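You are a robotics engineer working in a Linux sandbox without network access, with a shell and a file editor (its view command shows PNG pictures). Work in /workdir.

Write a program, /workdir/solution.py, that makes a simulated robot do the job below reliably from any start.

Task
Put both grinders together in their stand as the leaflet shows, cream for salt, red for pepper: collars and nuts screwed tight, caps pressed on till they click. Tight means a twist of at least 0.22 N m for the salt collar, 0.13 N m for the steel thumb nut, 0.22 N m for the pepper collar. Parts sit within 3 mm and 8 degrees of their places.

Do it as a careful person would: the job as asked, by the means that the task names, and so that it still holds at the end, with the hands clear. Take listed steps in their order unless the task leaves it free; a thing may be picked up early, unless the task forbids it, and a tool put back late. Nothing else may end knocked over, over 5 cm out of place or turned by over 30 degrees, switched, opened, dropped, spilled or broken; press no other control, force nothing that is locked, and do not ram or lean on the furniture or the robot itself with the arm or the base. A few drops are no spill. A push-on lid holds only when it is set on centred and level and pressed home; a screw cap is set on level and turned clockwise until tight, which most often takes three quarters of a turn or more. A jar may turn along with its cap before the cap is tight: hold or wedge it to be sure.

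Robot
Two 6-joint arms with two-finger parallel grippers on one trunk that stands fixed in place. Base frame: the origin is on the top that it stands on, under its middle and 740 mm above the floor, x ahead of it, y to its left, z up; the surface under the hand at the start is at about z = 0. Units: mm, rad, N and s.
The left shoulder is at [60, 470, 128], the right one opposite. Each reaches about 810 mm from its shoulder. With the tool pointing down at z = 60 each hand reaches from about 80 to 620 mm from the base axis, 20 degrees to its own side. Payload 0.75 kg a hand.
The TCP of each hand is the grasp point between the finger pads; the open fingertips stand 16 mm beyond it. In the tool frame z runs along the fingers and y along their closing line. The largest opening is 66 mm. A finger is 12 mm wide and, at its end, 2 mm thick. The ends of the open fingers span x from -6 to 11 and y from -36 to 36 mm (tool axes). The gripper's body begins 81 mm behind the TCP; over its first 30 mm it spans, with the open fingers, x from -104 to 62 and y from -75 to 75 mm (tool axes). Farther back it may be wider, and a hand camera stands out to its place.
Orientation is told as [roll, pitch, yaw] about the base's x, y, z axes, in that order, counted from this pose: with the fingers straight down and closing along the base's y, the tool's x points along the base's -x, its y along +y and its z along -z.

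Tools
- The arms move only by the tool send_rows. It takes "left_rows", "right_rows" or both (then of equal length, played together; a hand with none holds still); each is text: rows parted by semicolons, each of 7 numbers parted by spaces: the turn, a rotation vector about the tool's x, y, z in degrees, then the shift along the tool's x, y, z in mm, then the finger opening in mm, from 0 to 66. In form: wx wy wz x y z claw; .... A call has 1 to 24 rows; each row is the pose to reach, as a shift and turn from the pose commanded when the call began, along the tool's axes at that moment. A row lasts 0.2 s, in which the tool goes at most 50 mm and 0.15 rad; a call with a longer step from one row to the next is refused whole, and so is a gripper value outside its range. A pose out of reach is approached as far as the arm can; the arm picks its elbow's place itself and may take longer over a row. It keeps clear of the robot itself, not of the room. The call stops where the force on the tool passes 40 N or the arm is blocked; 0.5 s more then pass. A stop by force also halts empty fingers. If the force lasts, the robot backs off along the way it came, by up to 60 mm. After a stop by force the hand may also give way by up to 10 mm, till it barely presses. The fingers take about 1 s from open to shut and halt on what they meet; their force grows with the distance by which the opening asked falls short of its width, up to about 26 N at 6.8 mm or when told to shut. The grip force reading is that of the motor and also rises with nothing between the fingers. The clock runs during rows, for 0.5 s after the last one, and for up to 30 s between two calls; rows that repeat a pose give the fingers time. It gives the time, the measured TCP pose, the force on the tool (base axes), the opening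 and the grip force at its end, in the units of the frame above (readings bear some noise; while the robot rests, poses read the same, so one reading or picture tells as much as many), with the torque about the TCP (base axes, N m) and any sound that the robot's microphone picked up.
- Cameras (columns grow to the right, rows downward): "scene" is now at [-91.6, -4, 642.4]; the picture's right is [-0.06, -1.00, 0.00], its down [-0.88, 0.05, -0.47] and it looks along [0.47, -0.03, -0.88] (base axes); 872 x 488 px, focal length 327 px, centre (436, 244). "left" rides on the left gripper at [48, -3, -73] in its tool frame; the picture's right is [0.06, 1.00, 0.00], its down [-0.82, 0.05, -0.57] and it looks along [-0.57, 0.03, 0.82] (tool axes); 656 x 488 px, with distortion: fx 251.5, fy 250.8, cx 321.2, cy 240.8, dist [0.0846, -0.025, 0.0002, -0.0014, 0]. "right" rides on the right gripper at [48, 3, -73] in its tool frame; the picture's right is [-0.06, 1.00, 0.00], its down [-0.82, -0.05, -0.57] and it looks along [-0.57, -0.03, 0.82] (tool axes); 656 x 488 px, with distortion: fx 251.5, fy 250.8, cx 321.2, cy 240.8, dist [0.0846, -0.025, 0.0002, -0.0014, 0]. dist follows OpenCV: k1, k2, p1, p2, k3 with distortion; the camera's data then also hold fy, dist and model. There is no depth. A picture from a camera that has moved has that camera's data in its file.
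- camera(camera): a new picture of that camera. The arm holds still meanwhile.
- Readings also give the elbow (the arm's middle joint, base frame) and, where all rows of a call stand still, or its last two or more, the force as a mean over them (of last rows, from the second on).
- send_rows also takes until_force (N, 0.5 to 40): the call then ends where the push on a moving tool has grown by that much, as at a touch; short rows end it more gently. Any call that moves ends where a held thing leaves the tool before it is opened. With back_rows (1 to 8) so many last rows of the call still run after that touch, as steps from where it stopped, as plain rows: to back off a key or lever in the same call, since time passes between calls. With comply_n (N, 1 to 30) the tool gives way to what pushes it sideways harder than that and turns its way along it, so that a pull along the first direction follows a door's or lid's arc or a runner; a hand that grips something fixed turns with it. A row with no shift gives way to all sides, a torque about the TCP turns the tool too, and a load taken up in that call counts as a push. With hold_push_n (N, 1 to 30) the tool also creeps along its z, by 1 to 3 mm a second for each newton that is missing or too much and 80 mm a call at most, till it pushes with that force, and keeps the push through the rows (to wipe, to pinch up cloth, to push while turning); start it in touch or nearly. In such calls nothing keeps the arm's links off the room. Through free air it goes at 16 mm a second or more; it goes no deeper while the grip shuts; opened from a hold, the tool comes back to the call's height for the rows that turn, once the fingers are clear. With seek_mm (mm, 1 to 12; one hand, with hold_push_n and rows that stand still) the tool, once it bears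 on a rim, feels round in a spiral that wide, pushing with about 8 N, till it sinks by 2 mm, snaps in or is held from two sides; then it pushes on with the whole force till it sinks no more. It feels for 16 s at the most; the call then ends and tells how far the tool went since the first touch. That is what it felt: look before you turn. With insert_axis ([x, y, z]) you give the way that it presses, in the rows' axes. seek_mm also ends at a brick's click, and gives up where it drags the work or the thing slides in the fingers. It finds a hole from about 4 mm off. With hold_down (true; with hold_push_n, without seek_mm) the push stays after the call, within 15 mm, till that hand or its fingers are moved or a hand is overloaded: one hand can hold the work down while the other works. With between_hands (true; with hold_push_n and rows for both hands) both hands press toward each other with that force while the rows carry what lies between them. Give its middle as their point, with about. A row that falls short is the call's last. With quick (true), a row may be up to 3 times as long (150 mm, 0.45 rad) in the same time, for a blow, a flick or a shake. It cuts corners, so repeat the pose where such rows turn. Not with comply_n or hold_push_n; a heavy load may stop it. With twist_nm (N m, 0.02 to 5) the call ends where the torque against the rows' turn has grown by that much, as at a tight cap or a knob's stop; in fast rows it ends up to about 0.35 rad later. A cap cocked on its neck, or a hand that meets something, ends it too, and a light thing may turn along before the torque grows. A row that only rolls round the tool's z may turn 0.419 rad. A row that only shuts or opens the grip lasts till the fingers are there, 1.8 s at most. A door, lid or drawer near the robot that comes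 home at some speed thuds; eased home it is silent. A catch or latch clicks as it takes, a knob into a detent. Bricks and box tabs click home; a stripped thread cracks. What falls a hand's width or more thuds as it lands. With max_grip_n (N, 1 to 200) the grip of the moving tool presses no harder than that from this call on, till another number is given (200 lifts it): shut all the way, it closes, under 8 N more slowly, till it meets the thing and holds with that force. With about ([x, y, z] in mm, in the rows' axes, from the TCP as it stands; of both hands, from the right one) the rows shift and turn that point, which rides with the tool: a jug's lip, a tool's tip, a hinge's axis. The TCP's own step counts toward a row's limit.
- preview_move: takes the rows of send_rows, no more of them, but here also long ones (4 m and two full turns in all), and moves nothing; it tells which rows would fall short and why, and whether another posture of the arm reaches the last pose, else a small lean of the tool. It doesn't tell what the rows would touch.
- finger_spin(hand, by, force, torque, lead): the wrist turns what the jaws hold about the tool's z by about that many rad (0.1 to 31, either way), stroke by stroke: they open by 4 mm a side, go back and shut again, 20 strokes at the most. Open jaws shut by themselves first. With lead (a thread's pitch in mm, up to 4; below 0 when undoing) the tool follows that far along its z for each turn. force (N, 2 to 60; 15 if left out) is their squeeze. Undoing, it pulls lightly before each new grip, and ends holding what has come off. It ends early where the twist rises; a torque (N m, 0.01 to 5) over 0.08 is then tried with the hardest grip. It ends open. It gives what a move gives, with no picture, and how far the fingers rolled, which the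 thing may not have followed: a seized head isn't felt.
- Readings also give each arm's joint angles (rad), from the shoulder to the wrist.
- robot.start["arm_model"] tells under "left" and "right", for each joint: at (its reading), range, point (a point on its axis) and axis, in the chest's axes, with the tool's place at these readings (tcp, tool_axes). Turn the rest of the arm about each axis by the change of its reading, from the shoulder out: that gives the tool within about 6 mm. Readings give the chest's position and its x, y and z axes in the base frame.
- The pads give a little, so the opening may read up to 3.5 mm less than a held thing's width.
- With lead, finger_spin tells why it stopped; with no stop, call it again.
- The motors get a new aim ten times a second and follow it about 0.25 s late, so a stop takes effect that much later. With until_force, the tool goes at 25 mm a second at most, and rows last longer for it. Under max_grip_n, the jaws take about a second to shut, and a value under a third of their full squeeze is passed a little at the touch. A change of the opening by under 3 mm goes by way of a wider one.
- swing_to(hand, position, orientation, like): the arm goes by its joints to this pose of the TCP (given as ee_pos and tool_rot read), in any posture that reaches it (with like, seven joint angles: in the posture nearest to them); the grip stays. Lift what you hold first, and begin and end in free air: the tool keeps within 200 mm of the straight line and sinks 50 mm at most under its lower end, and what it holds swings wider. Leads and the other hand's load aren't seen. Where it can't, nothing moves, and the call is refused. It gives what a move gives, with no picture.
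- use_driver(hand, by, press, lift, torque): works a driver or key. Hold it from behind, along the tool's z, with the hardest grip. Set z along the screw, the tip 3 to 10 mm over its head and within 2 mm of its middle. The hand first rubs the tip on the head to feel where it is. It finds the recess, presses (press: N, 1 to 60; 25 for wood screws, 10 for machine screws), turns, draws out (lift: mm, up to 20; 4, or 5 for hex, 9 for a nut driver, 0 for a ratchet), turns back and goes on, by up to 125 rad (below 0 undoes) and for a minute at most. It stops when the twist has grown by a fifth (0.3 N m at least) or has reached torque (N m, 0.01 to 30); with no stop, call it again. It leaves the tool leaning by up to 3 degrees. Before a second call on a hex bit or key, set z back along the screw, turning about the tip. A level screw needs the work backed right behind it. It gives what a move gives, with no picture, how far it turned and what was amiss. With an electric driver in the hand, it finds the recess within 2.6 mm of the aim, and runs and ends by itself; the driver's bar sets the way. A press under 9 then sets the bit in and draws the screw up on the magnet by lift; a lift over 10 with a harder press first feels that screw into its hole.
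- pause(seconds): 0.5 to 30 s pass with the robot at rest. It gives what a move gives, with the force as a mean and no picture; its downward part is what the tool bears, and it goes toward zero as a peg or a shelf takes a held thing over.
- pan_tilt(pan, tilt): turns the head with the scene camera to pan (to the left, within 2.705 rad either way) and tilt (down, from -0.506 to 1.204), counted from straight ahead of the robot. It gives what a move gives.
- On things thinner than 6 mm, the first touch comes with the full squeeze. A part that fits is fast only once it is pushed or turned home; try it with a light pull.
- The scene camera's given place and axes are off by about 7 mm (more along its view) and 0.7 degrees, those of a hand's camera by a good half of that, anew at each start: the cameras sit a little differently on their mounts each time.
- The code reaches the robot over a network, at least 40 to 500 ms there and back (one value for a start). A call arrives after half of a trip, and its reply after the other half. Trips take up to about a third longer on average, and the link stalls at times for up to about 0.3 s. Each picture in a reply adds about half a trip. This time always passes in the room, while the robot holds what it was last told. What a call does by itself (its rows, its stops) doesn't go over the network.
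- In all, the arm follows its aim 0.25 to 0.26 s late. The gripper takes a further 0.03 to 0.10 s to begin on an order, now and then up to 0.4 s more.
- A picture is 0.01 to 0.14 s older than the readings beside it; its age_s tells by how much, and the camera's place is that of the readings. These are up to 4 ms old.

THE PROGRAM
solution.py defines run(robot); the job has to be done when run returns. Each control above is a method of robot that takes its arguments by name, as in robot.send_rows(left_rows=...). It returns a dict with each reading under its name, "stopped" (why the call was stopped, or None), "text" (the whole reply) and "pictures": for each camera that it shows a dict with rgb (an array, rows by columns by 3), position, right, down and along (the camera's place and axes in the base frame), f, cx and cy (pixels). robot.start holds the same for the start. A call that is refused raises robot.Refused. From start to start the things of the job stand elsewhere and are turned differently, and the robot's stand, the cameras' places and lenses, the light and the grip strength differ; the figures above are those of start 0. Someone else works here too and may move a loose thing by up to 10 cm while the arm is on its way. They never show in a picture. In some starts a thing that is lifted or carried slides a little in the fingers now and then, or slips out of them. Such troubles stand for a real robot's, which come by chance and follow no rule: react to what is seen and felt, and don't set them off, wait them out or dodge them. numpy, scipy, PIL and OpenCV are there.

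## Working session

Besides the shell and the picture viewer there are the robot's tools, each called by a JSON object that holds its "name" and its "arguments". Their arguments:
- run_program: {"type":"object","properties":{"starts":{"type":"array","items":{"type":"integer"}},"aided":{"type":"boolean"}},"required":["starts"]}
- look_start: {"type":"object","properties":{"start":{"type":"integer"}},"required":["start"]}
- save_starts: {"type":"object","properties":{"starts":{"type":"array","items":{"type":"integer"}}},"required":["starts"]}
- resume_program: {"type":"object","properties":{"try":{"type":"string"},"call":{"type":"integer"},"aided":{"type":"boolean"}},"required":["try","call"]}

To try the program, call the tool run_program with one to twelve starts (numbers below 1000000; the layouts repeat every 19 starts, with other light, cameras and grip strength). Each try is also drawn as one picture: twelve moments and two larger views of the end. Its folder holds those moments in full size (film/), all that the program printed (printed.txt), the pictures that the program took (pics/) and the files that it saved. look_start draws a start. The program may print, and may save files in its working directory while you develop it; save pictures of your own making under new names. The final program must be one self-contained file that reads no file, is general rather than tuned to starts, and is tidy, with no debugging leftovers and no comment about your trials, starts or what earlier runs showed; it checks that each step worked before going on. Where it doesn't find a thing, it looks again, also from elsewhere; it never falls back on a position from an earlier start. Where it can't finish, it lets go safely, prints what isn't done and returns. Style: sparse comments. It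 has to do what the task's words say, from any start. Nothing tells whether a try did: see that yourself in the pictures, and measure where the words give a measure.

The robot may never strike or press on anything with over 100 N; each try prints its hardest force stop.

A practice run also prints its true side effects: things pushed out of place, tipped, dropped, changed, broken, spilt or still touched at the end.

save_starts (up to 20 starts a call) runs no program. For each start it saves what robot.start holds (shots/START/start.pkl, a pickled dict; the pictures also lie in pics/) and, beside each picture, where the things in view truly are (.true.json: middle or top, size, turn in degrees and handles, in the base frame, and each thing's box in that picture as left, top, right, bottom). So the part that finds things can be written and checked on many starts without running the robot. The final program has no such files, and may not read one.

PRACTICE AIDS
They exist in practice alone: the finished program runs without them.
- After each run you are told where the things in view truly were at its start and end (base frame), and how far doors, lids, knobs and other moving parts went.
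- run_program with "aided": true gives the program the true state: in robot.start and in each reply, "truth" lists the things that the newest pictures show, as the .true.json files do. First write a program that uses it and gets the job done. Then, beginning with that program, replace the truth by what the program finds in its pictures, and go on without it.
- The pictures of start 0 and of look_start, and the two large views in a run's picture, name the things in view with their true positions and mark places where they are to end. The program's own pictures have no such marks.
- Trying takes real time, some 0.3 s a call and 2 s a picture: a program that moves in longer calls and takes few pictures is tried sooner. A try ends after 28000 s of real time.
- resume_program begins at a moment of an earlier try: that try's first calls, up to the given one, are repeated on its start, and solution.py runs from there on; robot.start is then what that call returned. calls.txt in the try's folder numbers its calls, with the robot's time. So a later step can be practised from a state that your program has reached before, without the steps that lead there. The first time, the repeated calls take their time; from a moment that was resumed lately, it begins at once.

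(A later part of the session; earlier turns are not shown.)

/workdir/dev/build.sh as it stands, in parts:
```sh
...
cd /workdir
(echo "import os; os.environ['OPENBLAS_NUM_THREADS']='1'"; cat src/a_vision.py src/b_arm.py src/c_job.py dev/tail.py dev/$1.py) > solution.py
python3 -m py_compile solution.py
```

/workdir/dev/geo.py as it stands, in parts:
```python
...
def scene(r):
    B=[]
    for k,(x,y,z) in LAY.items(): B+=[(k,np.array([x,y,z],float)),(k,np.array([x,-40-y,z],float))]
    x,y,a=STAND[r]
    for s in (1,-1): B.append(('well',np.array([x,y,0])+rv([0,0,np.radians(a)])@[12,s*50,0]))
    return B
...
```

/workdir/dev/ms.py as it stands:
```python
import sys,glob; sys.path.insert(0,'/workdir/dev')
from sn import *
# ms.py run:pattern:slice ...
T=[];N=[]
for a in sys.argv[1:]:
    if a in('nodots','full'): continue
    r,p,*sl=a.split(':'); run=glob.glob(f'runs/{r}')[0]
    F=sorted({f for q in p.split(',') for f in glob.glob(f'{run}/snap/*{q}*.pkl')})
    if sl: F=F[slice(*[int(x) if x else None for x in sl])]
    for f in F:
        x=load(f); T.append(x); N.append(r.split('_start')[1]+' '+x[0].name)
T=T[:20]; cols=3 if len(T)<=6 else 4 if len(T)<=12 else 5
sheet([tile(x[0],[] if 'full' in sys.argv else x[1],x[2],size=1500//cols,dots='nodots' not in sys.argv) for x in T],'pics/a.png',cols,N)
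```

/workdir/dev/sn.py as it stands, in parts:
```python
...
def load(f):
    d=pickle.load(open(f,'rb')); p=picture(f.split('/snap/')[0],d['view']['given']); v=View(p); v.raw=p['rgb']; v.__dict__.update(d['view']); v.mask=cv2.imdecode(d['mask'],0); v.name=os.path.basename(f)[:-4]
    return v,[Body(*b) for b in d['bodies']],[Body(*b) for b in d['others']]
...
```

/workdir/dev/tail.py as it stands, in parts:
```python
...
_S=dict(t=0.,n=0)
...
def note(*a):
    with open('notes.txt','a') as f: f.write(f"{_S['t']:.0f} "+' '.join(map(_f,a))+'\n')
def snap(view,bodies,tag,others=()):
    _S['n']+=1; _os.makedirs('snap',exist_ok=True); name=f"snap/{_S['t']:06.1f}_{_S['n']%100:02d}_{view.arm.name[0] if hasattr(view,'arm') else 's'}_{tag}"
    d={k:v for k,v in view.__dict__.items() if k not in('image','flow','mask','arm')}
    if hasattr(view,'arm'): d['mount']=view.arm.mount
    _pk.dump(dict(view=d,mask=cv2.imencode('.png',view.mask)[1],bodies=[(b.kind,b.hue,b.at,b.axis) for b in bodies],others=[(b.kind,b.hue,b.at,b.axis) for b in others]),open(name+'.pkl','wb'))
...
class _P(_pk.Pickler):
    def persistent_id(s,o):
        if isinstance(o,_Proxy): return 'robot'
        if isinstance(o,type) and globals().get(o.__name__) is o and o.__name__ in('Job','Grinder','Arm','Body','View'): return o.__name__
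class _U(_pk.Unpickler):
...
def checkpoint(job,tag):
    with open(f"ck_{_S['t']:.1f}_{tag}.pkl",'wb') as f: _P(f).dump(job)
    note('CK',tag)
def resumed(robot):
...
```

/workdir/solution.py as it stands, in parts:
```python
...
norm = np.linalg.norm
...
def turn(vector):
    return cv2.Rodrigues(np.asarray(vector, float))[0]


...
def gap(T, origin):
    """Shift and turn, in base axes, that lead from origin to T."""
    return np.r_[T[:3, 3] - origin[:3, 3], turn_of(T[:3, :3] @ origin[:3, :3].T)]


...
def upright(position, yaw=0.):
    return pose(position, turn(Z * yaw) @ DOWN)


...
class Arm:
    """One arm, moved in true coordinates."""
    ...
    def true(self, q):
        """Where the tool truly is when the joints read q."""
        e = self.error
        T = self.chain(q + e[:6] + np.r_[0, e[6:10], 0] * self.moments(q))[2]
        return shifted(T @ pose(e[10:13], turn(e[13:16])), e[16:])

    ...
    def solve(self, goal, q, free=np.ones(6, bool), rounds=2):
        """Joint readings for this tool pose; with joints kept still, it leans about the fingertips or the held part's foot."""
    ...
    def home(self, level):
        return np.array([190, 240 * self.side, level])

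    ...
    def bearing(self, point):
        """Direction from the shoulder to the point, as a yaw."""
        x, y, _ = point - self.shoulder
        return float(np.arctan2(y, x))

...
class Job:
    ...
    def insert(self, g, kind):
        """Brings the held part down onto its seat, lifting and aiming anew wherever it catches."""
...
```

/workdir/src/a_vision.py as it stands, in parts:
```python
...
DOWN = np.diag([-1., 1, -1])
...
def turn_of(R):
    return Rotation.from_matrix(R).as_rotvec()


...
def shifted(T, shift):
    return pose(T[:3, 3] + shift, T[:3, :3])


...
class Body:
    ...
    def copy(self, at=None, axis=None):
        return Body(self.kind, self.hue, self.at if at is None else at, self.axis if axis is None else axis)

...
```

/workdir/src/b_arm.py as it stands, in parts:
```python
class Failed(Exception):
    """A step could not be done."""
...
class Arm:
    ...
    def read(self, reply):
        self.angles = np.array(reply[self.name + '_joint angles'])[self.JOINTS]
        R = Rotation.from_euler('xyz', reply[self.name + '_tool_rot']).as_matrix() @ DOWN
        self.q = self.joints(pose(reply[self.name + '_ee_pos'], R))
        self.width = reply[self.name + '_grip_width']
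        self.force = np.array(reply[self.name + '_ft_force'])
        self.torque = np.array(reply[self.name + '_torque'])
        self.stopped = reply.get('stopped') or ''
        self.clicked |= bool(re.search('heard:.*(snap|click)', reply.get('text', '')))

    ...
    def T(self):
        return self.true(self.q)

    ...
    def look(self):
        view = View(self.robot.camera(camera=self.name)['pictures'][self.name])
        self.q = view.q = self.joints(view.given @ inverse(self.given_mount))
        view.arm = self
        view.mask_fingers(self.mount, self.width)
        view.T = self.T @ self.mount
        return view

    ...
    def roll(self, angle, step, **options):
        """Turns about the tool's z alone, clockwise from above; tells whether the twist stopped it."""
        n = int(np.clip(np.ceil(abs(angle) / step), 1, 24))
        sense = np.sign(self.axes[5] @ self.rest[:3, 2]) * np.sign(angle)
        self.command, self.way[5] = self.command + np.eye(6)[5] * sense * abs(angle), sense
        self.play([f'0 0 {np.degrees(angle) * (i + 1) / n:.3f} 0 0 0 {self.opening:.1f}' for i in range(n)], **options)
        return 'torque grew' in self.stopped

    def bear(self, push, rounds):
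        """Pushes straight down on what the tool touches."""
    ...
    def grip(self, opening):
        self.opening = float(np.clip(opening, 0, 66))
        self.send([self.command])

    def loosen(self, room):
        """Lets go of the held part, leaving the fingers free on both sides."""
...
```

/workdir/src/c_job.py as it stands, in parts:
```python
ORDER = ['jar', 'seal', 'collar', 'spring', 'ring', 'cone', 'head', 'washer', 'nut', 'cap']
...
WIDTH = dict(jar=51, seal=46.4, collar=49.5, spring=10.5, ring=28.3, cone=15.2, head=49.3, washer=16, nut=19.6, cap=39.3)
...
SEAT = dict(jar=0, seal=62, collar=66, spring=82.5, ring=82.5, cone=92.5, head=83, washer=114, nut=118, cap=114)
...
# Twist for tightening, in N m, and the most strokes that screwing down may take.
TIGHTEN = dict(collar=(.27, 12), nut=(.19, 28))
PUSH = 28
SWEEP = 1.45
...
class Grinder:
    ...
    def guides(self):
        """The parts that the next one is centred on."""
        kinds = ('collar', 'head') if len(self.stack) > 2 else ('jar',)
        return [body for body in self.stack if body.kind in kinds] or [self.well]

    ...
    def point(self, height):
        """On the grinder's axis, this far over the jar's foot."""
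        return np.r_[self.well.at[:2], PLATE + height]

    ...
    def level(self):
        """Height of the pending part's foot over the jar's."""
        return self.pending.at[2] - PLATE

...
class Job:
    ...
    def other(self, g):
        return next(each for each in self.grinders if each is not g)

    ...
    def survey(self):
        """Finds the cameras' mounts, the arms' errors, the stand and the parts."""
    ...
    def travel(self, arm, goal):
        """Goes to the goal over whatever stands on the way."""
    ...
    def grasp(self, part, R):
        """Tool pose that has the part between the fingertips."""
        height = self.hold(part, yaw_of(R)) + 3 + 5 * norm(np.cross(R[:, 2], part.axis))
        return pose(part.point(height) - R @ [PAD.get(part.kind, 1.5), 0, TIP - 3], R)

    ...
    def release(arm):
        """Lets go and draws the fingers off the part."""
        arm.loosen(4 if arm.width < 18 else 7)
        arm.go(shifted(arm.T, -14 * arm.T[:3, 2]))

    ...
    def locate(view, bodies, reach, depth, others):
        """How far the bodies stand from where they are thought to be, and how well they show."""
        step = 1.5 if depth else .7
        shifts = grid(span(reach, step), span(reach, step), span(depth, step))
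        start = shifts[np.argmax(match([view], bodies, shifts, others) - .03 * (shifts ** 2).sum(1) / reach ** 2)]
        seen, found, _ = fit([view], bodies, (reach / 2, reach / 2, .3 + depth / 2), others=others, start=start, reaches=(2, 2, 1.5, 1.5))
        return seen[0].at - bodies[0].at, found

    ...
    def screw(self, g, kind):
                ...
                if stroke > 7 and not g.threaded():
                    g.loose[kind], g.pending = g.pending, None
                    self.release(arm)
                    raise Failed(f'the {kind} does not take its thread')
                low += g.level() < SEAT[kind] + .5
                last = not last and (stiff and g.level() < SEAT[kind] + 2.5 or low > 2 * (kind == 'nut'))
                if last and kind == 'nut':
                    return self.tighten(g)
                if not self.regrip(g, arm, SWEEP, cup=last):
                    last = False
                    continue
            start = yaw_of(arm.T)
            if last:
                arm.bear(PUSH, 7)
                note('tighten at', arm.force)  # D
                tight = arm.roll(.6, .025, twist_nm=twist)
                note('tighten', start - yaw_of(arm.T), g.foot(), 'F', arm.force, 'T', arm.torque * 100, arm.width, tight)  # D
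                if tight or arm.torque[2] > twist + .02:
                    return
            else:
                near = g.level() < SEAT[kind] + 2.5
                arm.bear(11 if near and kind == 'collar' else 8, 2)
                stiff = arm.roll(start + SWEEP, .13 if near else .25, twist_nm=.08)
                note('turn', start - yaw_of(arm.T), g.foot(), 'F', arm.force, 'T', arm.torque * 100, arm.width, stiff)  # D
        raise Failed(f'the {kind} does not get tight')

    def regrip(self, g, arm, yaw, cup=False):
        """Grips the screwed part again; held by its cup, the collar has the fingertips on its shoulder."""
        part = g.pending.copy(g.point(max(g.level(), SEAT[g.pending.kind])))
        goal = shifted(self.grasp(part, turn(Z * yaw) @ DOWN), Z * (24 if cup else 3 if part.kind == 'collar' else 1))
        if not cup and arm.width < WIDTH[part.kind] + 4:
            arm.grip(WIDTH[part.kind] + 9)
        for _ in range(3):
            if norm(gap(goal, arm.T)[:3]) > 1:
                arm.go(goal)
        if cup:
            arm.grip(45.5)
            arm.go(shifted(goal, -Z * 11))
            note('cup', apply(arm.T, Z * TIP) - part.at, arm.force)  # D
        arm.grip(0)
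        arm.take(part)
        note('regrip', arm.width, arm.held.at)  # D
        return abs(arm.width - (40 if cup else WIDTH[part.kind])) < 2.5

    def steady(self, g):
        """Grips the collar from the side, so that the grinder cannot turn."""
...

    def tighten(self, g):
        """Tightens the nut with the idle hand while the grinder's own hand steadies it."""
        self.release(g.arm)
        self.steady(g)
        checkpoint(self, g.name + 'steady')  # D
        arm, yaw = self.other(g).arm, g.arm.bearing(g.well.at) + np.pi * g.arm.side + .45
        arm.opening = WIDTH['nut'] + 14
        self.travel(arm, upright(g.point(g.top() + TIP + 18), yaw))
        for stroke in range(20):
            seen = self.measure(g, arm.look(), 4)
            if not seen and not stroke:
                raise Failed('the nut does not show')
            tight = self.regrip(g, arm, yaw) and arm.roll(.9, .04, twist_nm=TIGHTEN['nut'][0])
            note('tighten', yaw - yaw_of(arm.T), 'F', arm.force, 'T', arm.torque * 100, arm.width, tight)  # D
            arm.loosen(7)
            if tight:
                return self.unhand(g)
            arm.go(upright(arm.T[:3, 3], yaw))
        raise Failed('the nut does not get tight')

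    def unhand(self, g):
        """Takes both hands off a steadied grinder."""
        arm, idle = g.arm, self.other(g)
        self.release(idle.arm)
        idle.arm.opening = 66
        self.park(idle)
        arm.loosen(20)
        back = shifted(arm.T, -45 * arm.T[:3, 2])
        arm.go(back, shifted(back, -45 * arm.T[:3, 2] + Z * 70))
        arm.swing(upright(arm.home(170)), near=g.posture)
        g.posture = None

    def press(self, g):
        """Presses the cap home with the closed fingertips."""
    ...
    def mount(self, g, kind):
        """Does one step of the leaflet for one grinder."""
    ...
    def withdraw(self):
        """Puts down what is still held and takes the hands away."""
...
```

View /workdir/runs/021_start16/film.png

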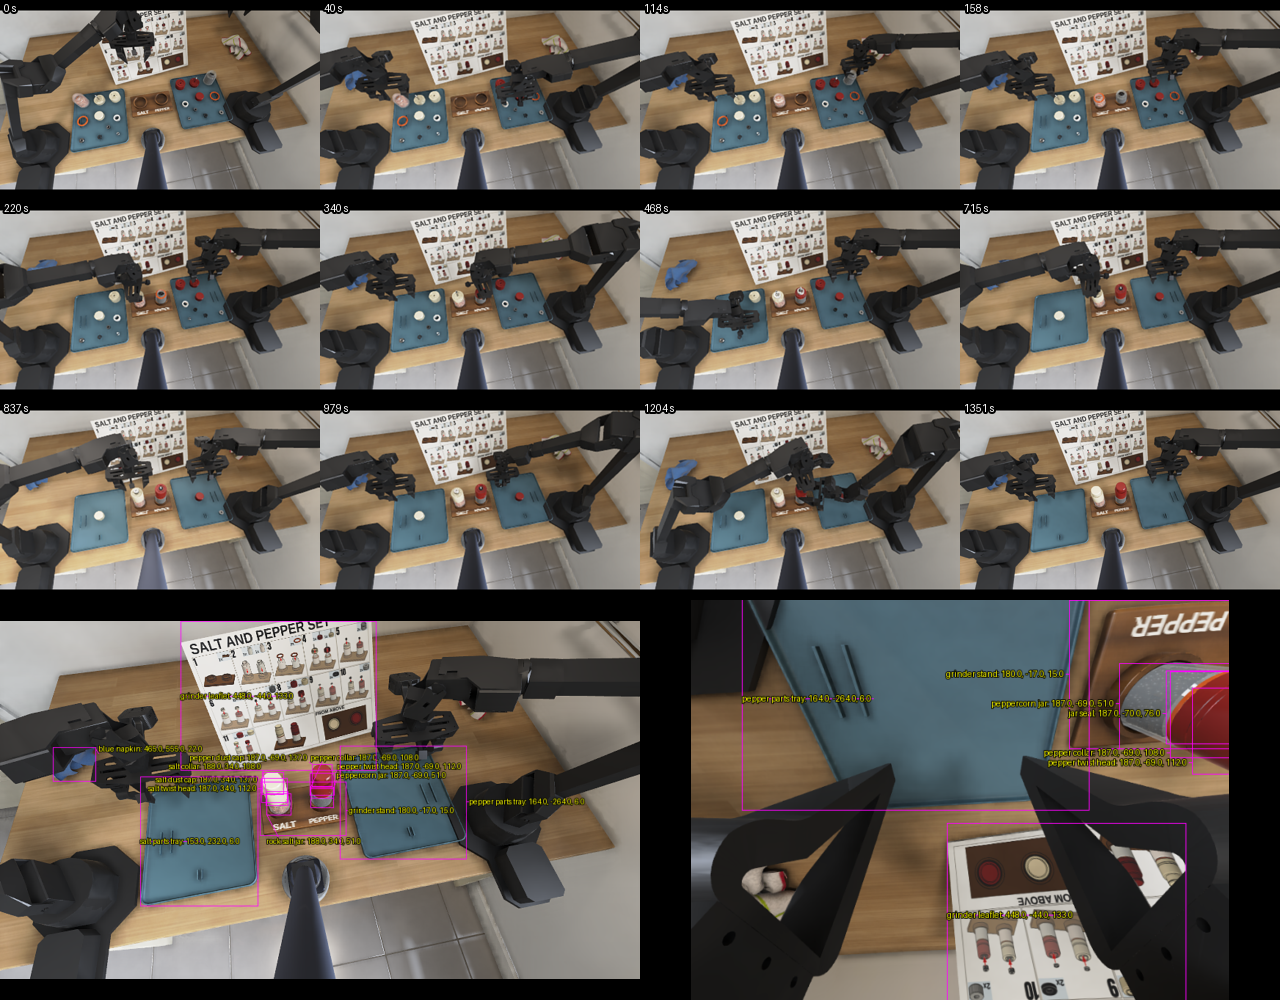

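```bash
cd /workdir; grep -E "^(11[89][0-9]|12[01][0-9]|12[67][0-9]|92[0-9]|93[0-9]) " runs/021_start16/notes.txt | cut -c1-200; ls runs/021_start16 | head -30; python3 dev/ms.py 021_start16:side
```

```text
920   go [ 0.6 -0.2 -0.7  0.1 -0.1 -0.1] dq [-1.4  2.2 -1.6 -0.7  1.0 -1.4] F [-0.4  1.9  0.4] 1
921 steadied 49.70 [-0.6  3.0  0.8] [ 0.2 -0.7 -0.7]
921 CK saltsteady
927   go [ 0.6 -0.9  4.2  0.4  0.0 -0.1] dq [-2.3 -8.4  0.7  1.9  1.1  0.5] F [ 0.0 -4.7 -2.1] 24
927 measure salt nut [ -0.1   0.2 117.0] ax[0.2 0.7] 0.62 group 0.44 [ 0.8 -1.6  0.0] seat 118
928   go [-1.7 -0.0 -3.0 -0.1 -0.2  0.2] dq [  2.7  -1.7  13.0   1.0 -10.6  -1.2] F [0.7 5.6 1.2] 3
929   go [-1.7  0.2 -0.8  0.0 -0.3  0.3] dq [ 5.0 -0.9  4.3 -4.3 -3.4 -0.9] F [-0.1  0.0 -1.2] 1
930   go [-0.4  0.1 -0.3  0.3  0.3  0.0] dq [-1.6 -0.9  2.7  6.2 -2.9 -1.3] F [-0.9  0.3 -0.6] 1
931 regrip 19.30 [-0.2  0.2 20.4]
935 STOP stopped in row 7 (right hand): the torque grew by the amount asked; the commanded pose is  F [1.1 2.3 1.5] T [-12.0   3.0  -4.0]
936 tighten 0.23 F [-0.9 -2.8 -0.5] T [ 2.0 -1.0 -5.0] 19.40 True
939   go [-0.2 -0.2  1.7  0.3 -0.1 -0.0] dq [ 0.5 -2.5 -1.5 -0.8  2.0  1.2] F [-0.8 -2.6 -2.0] 3
1180   go [ 0.0  1.0  0.0 -0.2 -0.3 -0.0] dq [ 1.5 -0.5 -3.4  1.5  5.5 -3.0] F [-0.3 -1.4  2.2] 3
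1180   go [ 1.4  0.2 -0.7 -0.2  0.1 -0.5] dq [-0.3  1.7 -2.6  6.5  3.5 -0.4] F [0.5 0.7 1.5] 1
1182 steadied 49.50 [0.1 1.5 1.7] [ 0.5  0.1 -0.8]
1182 CK peppersteady
1186   go [ 3.1  1.8  3.2 -0.2 -0.2  0.6] dq [ -5.5 -25.3  38.7  -2.2 -18.3   4.2] F [-1.4  2.7 -0.2] 16
1186 measure pepper nut [ -0.2  -0.3 119.5] ax[ 0.1 -1.0] 0.68 group 0.45 [ 0.0 -0.8  1.6] seat 118
1187   go [-1.0 -0.1 -0.2  0.1 -0.2 -0.5] dq [ 2.9 -1.9 -3.2 -3.1  3.1 -5.8] F [-0.8  4.8 -1.9] 3
1188   go [-0.8 -0.7 -1.5  0.5 -0.0 -0.1] dq [ -0.3  14.8 -23.3   5.0  14.9  -0.3] F [-1.9  4.6 -1.6] 1
1189   go [ 0.5 -0.8 -4.7  0.6 -0.5 -0.0] dq [  1.0  15.3 -12.7  -5.1   6.1  -0.7] F [ 1.0 -7.0  1.0] 1
1190 regrip 19.60 [ 0.7  0.1 15.3]
1198 tighten 0.87 F [ 0.1 -3.5 -2.8] T [11.0  6.0 21.0] 19.30 False
1202   go [-0.3  0.6 -3.5  0.5 -0.0 -0.3] dq [ 1.2  4.3  3.8 -2.5  0.8 -5.4] F [ 1.5 -7.8  1.1] 8
1202 measure pepper nut [ -0.1  -0.0 118.0] ax[-1.8  0.0] 0.65 group 0.58 [ 0.0  0.0 -1.6] seat 118
1203   go [-0.1 -1.0  0.8 -0.4  0.0  0.0] dq [-0.5 -2.1  1.3  2.8 -6.1  0.8] F [ 0.7 -6.0  1.2] 1
1204   go [ 0.4 -0.4 -0.1 -0.1 -0.2  0.4] dq [ 0.5  1.1 -1.7 -2.9 -1.4  6.7] F [ 1.1 -6.3  0.8] 1
1205 regrip 19.70 [-1.8  0.4 21.3]
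1212 STOP stopped in row 22 (left hand): the held thing left the tool; the commanded pose is now the F [ 0.1 -1.9  3.8] T [ 9.0  2.0 -3.0]
1212 MISHAP the nut slipped out of the fingers
1215   go [ 0.1  0.3  2.7 -0.2 -0.1  0.0] dq [-0.1 -2.6 -4.2 -0.6  3.3 -0.6] F [-1.8  5.9 -1.2] 3
1261 steadied 49.40 [-0.1 -1.9  1.1] [ 0.1  0.4 -0.5]
1261 CK peppersteady
1265   go [-0.1  2.0  4.2 -0.3 -0.2  0.3] dq [  0.0 -41.5  66.7  -2.4 -31.2   5.1] F [-0.7  2.7 -0.9] 16
1265 measure pepper nut [ -0.2  -0.0 118.0] ax[-0.4  0.8] 0.70 group 0.59 [ 0.0  0.0 -0.8] seat 118
1266   go [ 0.3  0.9 -2.0  0.5 -0.0 -0.5] dq [ 0.1  5.4 -3.3 -2.9  6.9 -9.3] F [ 1.5 -6.8  0.9] 3
1267   go [ 0.0  0.2 -1.0 -0.2 -0.1  0.1] dq [  0.0  -8.0  18.4  -0.3 -13.4   2.0] F [ 1.3 -6.9  1.1] 1
1268   go [-0.2  0.3  2.8 -0.4  0.0 -0.0] dq [-0.5 -9.6  8.4  2.3 -5.6 -2.1] F [-0.4  5.1 -1.2] 1
1269 regrip 19.90 [-1.0 -0.0 23.3]
1273 STOP stopped in row 12 (left hand): the torque grew by the amount asked; the commanded pose is  F [ 1.0 -3.1  4.1] T [8.0 3.0 0.0]
1274 tighten 0.38 F [-1.2  2.5 -4.6] T [-13.0  -7.0   5.0] 19.30 True
1277   go [-0.0  0.8  2.2 -0.4 -0.2 -0.1] dq [  0.1 -17.9  26.3  -1.2 -15.5  -1.9] F [-0.7  5.7 -1.7] 3
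calls.txt
ck_1182.0_peppersteady.pkl
ck_1260.8_peppersteady.pkl
ck_1294.0_peppernut.pkl
ck_1312.7_saltcapdown.pkl
ck_1319.9_saltcap.pkl
ck_1335.7_peppercapdown.pkl
ck_1351.3_peppercap.pkl
ck_812.8_saltsteady.pkl
ck_867.0_saltsteady.pkl
ck_921.3_saltsteady.pkl
ck_956.8_saltnut.pkl
ck_987.1_peppernutdown.pkl
film
film.png
notes.txt
pics
printed.txt
snap
solution.py
trace.txt
```

View /workdir/pics/a.png

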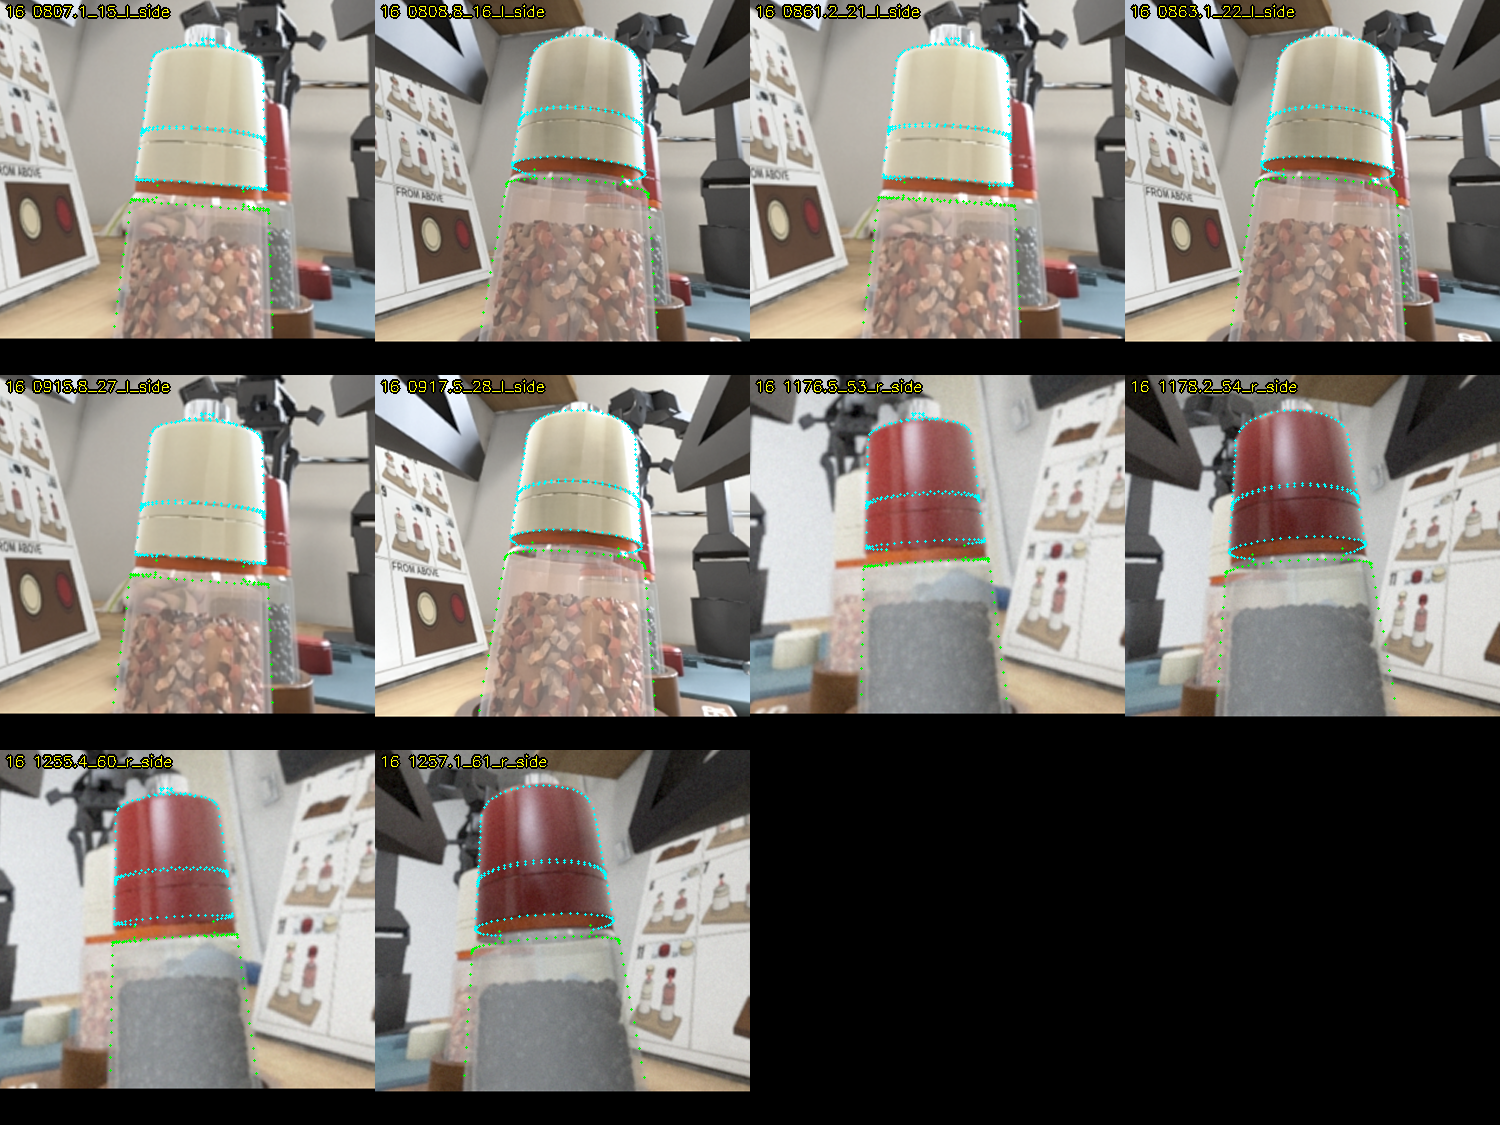

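```bash
cd /workdir; ls shots | head -30; cat > dev/rch.py <<'E'
import sys,pickle,json,glob,types
sys.path.insert(0,'/workdir')
import solution as S, numpy as np
from solution import *
class R: pass
for s in range(19):
    try: st=pickle.load(open(f'/workdir/shots/{s}/start.pkl','rb'))
    except Exception as e: print(s,e); continue
    r=R(); r.start=st
    tr=[t for f in glob.glob(f'/workdir/shots/{s}/pics/*scene.true.json') for t in (lambda j: j if isinstance(j,list) else j.get('things',j))(json.load(open(f)))]
    if s==0: print(tr[0])
    t=[t for t in tr if 'stand' in t['name']]
    if not t: print(s,'none'); continue
    t=t[0]; m=np.array(t['middle']); a=np.radians(t['turn'] if 'turn' in t else t['turned'])
    out=[]
    for name,sg in (('right',1),('left',-1)):
        arm=Arm(r,name)
        w=m+turn(Z*(a+np.pi/2))@np.array([7.5,52*sg,0]); w[2]=12+121+17
        own=Arm(r,'left' if name=='right' else 'right')
        yaw=own.bearing(w)+np.pi*own.side+.45
        q=arm.solve(upright(arm.home(150)),arm.q,rounds=20)
        for dz in (0,25):
            q=arm.solve(upright(w+Z*dz,yaw),q,rounds=30)
            out.append((round(norm((w-arm.shoulder)[:2])),round(q[2],2),round(norm(gap(upright(w+Z*dz,yaw),arm.true(q))[:3]))))
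    print(s,m,round(np.degrees(a)),out)
print(arm.limits,arm.points,arm.zero)
E
python3 dev/rch.py
```

```text
0
1
10
11
12
13
14
15
16
17
18
2
3
4
5
6
7
8
9
{'name': 'grinder stand', 'centre': [167.0, -5.0, 15.0], 'size': [200.0, 110.0, 30.0], 'yaw': -93.0, 'tilt': 0, 'foot_top_z': [0.0, 30.0], 'box': [379, 252, 478, 303]}Traceback (most recent call last):
  File "/workdir/dev/rch.py", line 14, in <module>
    t=t[0]; m=np.array(t['middle']); a=np.radians(t['turn'] if 'turn' in t else t['turned'])
                       ~^^^^^^^^^^
KeyError: 'middle'
```

```bash
cd /workdir; sed -i "s/m=np.array(t\['middle'\]); a=np.radians(.*)$/m=np.array(t['centre']); a=np.radians(t['yaw'])/" dev/rch.py; python3 dev/rch.py | sed 's/np.float64//g'
```

```text
{'name': 'grinder stand', 'centre': [167.0, -5.0, 15.0], 'size': [200.0, 110.0, 30.0], 'yaw': -93.0, 'tilt': 0, 'foot_top_z': [0.0, 30.0], 'box': [379, 252, 478, 303]}
0 [167.0  -5.0  15.0] -93 [(530, (0.85), 0), (530, (0.73), 0), (539, (0.75), 0), (539, (0.61), 0)]
1 [204.0 -29.0  15.0] -79 [(513, (0.99), 0), (513, (0.89), 0), (572, (0.49), 26), (572, (0.49), 36)]
2 [195.0 -18.0  15.0] -106 [(524, (0.9), 0), (524, (0.79), 0), (555, (0.52), 0), (555, (0.45), 7)]
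3 [174.0 -14.0  15.0] -77 [(520, (0.93), 0), (520, (0.83), 0), (549, (0.62), 0), (549, (0.42), 0)]
4 [187.0  -7.0  15.0] -96 [(533, (0.82), 0), (533, (0.69), 0), (545, (0.68), 0), (545, (0.51), 0)]
5 [192.0 -17.0  15.0] -95 [(524, (0.89), 0), (524, (0.79), 0), (556, (0.51), 0), (556, (0.09), 3)]
6 [135.0 -21.0  15.0] -85 [(507, (1.03), 0), (507, (0.94), 0), (549, (0.62), 0), (549, (0.42), 0)]
7 [198.0 -12.0  15.0] -90 [(530, (0.84), 0), (530, (0.72), 0), (554, (0.55), 0), (554, (0.24), 0)]
8 [180.0 -20.0  15.0] -90 [(518, (0.95), 0), (518, (0.85), 0), (557, (0.49), 0), (557, (0.53), 25)]
9 [200.0  -4.0  15.0] -91 [(539, (0.75), 0), (539, (0.62), 0), (546, (0.66), 0), (546, (0.49), 0)]
10 [180.0 -20.0  15.0] -90 [(518, (0.95), 0), (518, (0.85), 0), (557, (0.49), 0), (557, (0.68), 143)]
11 [180.0 -20.0  15.0] -90 [(518, (0.95), 0), (518, (0.85), 0), (557, (0.49), 0), (557, (0.12), 4)]
12 [154.0 -23.0  15.0] -72 [(506, (1.04), 0), (506, (0.95), 0), (553, (0.56), 0), (553, (0.27), 0)]
13 [179.0 -14.0  15.0] -93 [(524, (0.9), 0), (524, (0.79), 0), (550, (0.6), 0), (550, (0.38), 0)]
14 [203.0 -26.0  15.0] -83 [(517, (0.96), 0), (517, (0.86), 0), (569, (0.15), 5), (569, (-0.03), 18)]
15 [235.0 -10.0  15.0] -80 [(541, (0.73), 0), (541, (0.58), 0), (563, (0.27), 0), (563, (0.26), 10)]
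16 [180.0 -20.0  15.0] -90 [(518, (0.95), 0), (518, (0.85), 0), (557, (0.49), 0), (557, (-0.28), 132)]
17 [233.0 -36.0  15.0] -89 [(518, (0.95), 0), (518, (0.85), 0), (587, (0.22), 35), (587, (0.22), 42)]
18 [180.0 -20.0  15.0] -90 [(518, (0.95), 0), (518, (0.85), 0), (557, (0.49), 0), (557, (0.41), 7)]
[[-3.1  3.1]
 [-1.8  1.2]
 [ 0.0  3.1]
 [-3.1  3.1]
 [-1.8  2.2]
 [-3.1  3.1]] [[ 60.0 469.9  79.9]
 [ 60.0 469.9 127.9]
 [157.1 277.4 344.9]
 [244.9 103.3 389.3]
 [288.8  16.2 411.4]
 [288.0  17.8 306.7]] [ 1.1  0.6  0.8 -0.0  1.8  1.1]
```

```bash
cd /workdir; cp -r src src_v4; python3 - <<'E'
p='src/c_job.py'; s=open(p).read()
s=s.replace("""                if not self.regrip(g, arm, SWEEP, cup=last):
""","""                if not self.regrip(arm, g.pending.copy(g.point(max(g.level(), SEAT[kind]))), turn(Z * SWEEP) @ DOWN, cup=last):
""")
s=s.replace('''    def regrip(self, g, arm, yaw, cup=False):
        """Grips the screwed part again; held by its cup, the collar has the fingertips on its shoulder."""
        part = g.pending.copy(g.point(max(g.level(), SEAT[g.pending.kind])))
        goal = shifted(self.grasp(part, turn(Z * yaw) @ DOWN), Z * (24 if cup else 3 if part.kind == 'collar' else 1))
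        if not cup and arm.width < WIDTH[part.kind] + 4:
            arm.grip(WIDTH[part.kind] + 9)
        for _ in range(3):
''','''    def regrip(self, arm, part, R, cup=False):
        """Grips the screwed part again; held by its cup, the collar has the fingertips on its shoulder."""
        goal = shifted(self.grasp(part, R), Z * (24 if cup else 3 if part.kind == 'collar' else 1))
        if not cup and arm.width < WIDTH[part.kind] + 4:
            arm.grip(WIDTH[part.kind] + 9)
        for _ in range(4):
''')
a=s.index("    def tighten(self, g):"); b=s.index("    def unhand(self, g):")
s=s[:a]+'''    def tighten(self, g):
        """Tightens the nut with the idle hand, leaning it to reach, while the grinder's own hand steadies it."""
        self.release(g.arm)
        self.steady(g)
        checkpoint(self, g.name + 'steady')  # D
        arm, twist = self.other(g).arm, TIGHTEN['nut'][0]
        lean = np.arcsin(np.clip((norm((g.well.at - arm.shoulder)[:2]) - 530) / 150, 0, .7))
        R = turn(Z * arm.bearing(g.well.at)) @ DOWN @ turn(-Y * lean) @ turn(-Z * .3)
        bodies = [g.pending.copy(g.point(SEAT['nut'])), *g.guides()]
        arm.opening = WIDTH['nut'] + 14
        self.travel(arm, shifted(self.grasp(bodies[0], R), Z * 25))
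        for stroke in range(20):
            view = arm.look()
            shift, found = self.locate(view, bodies, 4 if stroke else 9, 3 if stroke else 6, [])
            note('over nut', shift, found, 'lean', lean, arm.q)  # D
            snap(view, [b.copy(b.at + shift) for b in bodies], 'lean')  # D
            if found > .3:
                bodies = [body.copy(body.at + shift) for body in bodies]
            elif not stroke:
                raise Failed('the nut does not show')
            tight = False
            if self.regrip(arm, bodies[0], R):
                arm.held = None
                tight = arm.roll(.65, .03, twist_nm=twist) or arm.twist > twist + .04
            note('tighten', turn_of(R.T @ arm.T[:3, :3])[2], 'F', arm.force, 'T', arm.twist * 100, arm.width, tight)  # D
            arm.loosen(7)
            _S['nut'] = bodies, R  # D
            if tight:
                return self.unhand(g)
            arm.roll(turn_of(arm.T[:3, :3].T @ R)[2], .41)
        raise Failed('the nut does not get tight')

'''+s[b:]
s=s.replace("if tight or arm.torque[2] > twist + .02:","if tight or arm.twist > twist + .02:")
s=s.replace("nut=(.19, 28)","nut=(.17, 28)")
open(p,'w').write(s)
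p='src/b_arm.py'; s=open(p).read()
s=s.replace('''        self.torque = np.array(reply[self.name + '_torque'])
''','''        self.twist = -R[:, 2] @ reply[self.name + '_torque']
        self.torque = np.array(reply[self.name + '_torque'])  # D
''')
open(p,'w').write(s)
E
cat > dev/x9.py <<'E'
class Lab(Job):
    def steps(self,arm,angle,n,tag,limit=.33):
        R0=arm.T[:3,:3]; out=[]
        for i in range(n):
            arm.roll(angle,1,until_force=39) if 0 else arm.roll(angle,1,twist_nm=2)
            out.append(f"{turn_of(R0.T@arm.T[:3,:3])[2]:.2f}:{arm.twist*100:.0f}:{arm.width:.1f}")
            if abs(arm.twist)>limit or arm.stopped: break
        note('LAB',tag,' '.join(out))
    def unhand(self,g):
        if 'nut' in _S:
            bodies,R=_S.pop('nut'); arm=self.other(g).arm
            self.steps(arm,-.05,4,'free-'); self.steps(arm,.05,4,'free+')
            if self.regrip(arm,bodies[0],R@turn(Z*.45)):
                arm.held=None
                self.steps(arm,-.04,11,'undo'); self.steps(arm,.04,24,'redo')
            arm.loosen(7)
        super().unhand(g)
    def screw(self,g,kind):
        super().screw(g,kind)
        if kind=='collar':
            arm=g.arm; arm.bear(PUSH,7)
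            self.steps(arm,-.025,10,'cundo',.5); self.steps(arm,.025,18,'credo',.32)
def run(robot):
    robot,job=resumed(robot)
    try:
        if job is None:
            job=Lab(robot); job.survey()
        job.__class__=Lab
        for i,kind in enumerate(ORDER):
            for g in job.grinders[1:]:
                if len(g.stack)==i: job.mount(g,kind); checkpoint(job,g.name+kind)
    except Failed as e: print('Stopped:',e); job.withdraw()
    for g in job.grinders: print(g.name,ORDER[len(g.stack):])
E
sed -i "s/in('Job','Grinder'/in('Lab','Job','Grinder'/" dev/tail.py; dev/build.sh x9; grep -n "def loosen" -A14 src/b_arm.py; grep -h -E "tighten|STOP" runs/020_start19/notes.txt | cut -c1-200 | head -30
```

```text
229:    def loosen(self, room):
230-        """Lets go of the held part, leaving the fingers free on both sides."""
231-        self.relax()
232-        if not self.opening:
233-            self.held, shut = None, self.width
234-            self.grip(shut + room)
235-            if self.width < self.opening - 2.5:
236-                note('wedged', self.width, self.opening)  # D
237-                self.grip((shut + self.width) / 2)
238-                self.go(shifted(self.T, -6 * self.T[:3, 2]))
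239-                self.grip(shut + room)
240-
241-    def home(self, level):
242-        return np.array([190, 240 * self.side, level])
243-
455 STOP stopped in row 20 (left hand): the torque grew by the amount asked; the commanded pose is  F [0.3 1.3 0.7] T [-8.0 -9.0  0.0]
474 tighten at [-0.7  1.0 26.8]
475 STOP stopped in row 4 (left hand): the torque grew by the amount asked; the commanded pose is n F [0.5 1.1 1.4] T [-6.0 -5.0 -1.0]
477 tighten 0.04 [-0.8  0.1 65.0] F [ 0.0 -0.6 -1.1] T [ 1.0 -4.0 -1.0] 39.60 True
578 STOP stopped in row 7 (right hand): the torque grew by the amount asked; the commanded pose is  F [-0.4 -1.8  0.3] T [ 0.0  2.0 -7.0]
596 tighten at [-0.7 -0.4 30.7]
598 STOP stopped in row 5 (right hand): the torque grew by the amount asked; the commanded pose is  F [0.2 0.7 1.2] T [-3.0 -1.0 -1.0]
599 tighten 0.05 [-0.1 -0.2 66.6] F [-0.3  0.8  0.0] T [-6.0 -4.0  1.0] 39.10 True
1164 tighten at [ 1.3 -0.8 27.5]
1170 tighten 0.94 [ -0.3  -0.2 113.6] F [-0.2  2.8 25.3] T [-12.0  -3.0   7.0] 19.00 False
1184 STOP stopped in row 6 (left hand): the torque grew by the amount asked; the commanded pose is n F [-0.1  0.4  0.2] T [-14.0  -8.0  -5.0]
1196 tighten at [ 0.4  0.0 28.9]
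1199 STOP stopped in row 9 (left hand): the torque grew by the amount asked; the commanded pose is n F [-0.6  0.5  0.7] T [-10.0   2.0  -6.0]
1200 tighten 0.28 [  0.7   0.3 113.3] F [-0.1 -1.0  1.3] T [12.0  3.0 -2.0] 19.00 True
1460 tighten at [-1.0 -1.0 26.9]
1465 tighten 0.95 [  0.1   0.8 111.1] F [ 0.1 -1.2 21.3] T [-4.0  2.0  2.0] 19.20 False
1490 STOP stopped in row 12 (right hand): the torque grew by the amount asked; the commanded pose is F [-0.7 -2.0  0.0] T [-3.0  1.0 -2.0]
1502 tighten at [-0.6  0.6 29.3]
1504 STOP stopped in row 5 (right hand): the torque grew by the amount asked; the commanded pose is  F [-0.5 -0.8  1.6] T [-1.0 11.0 -1.0]
1506 tighten 0.11 [ -0.5  -0.0 115.4] F [0.4 0.8 1.3] T [-15.0   7.0   5.0] 19.40 True
```

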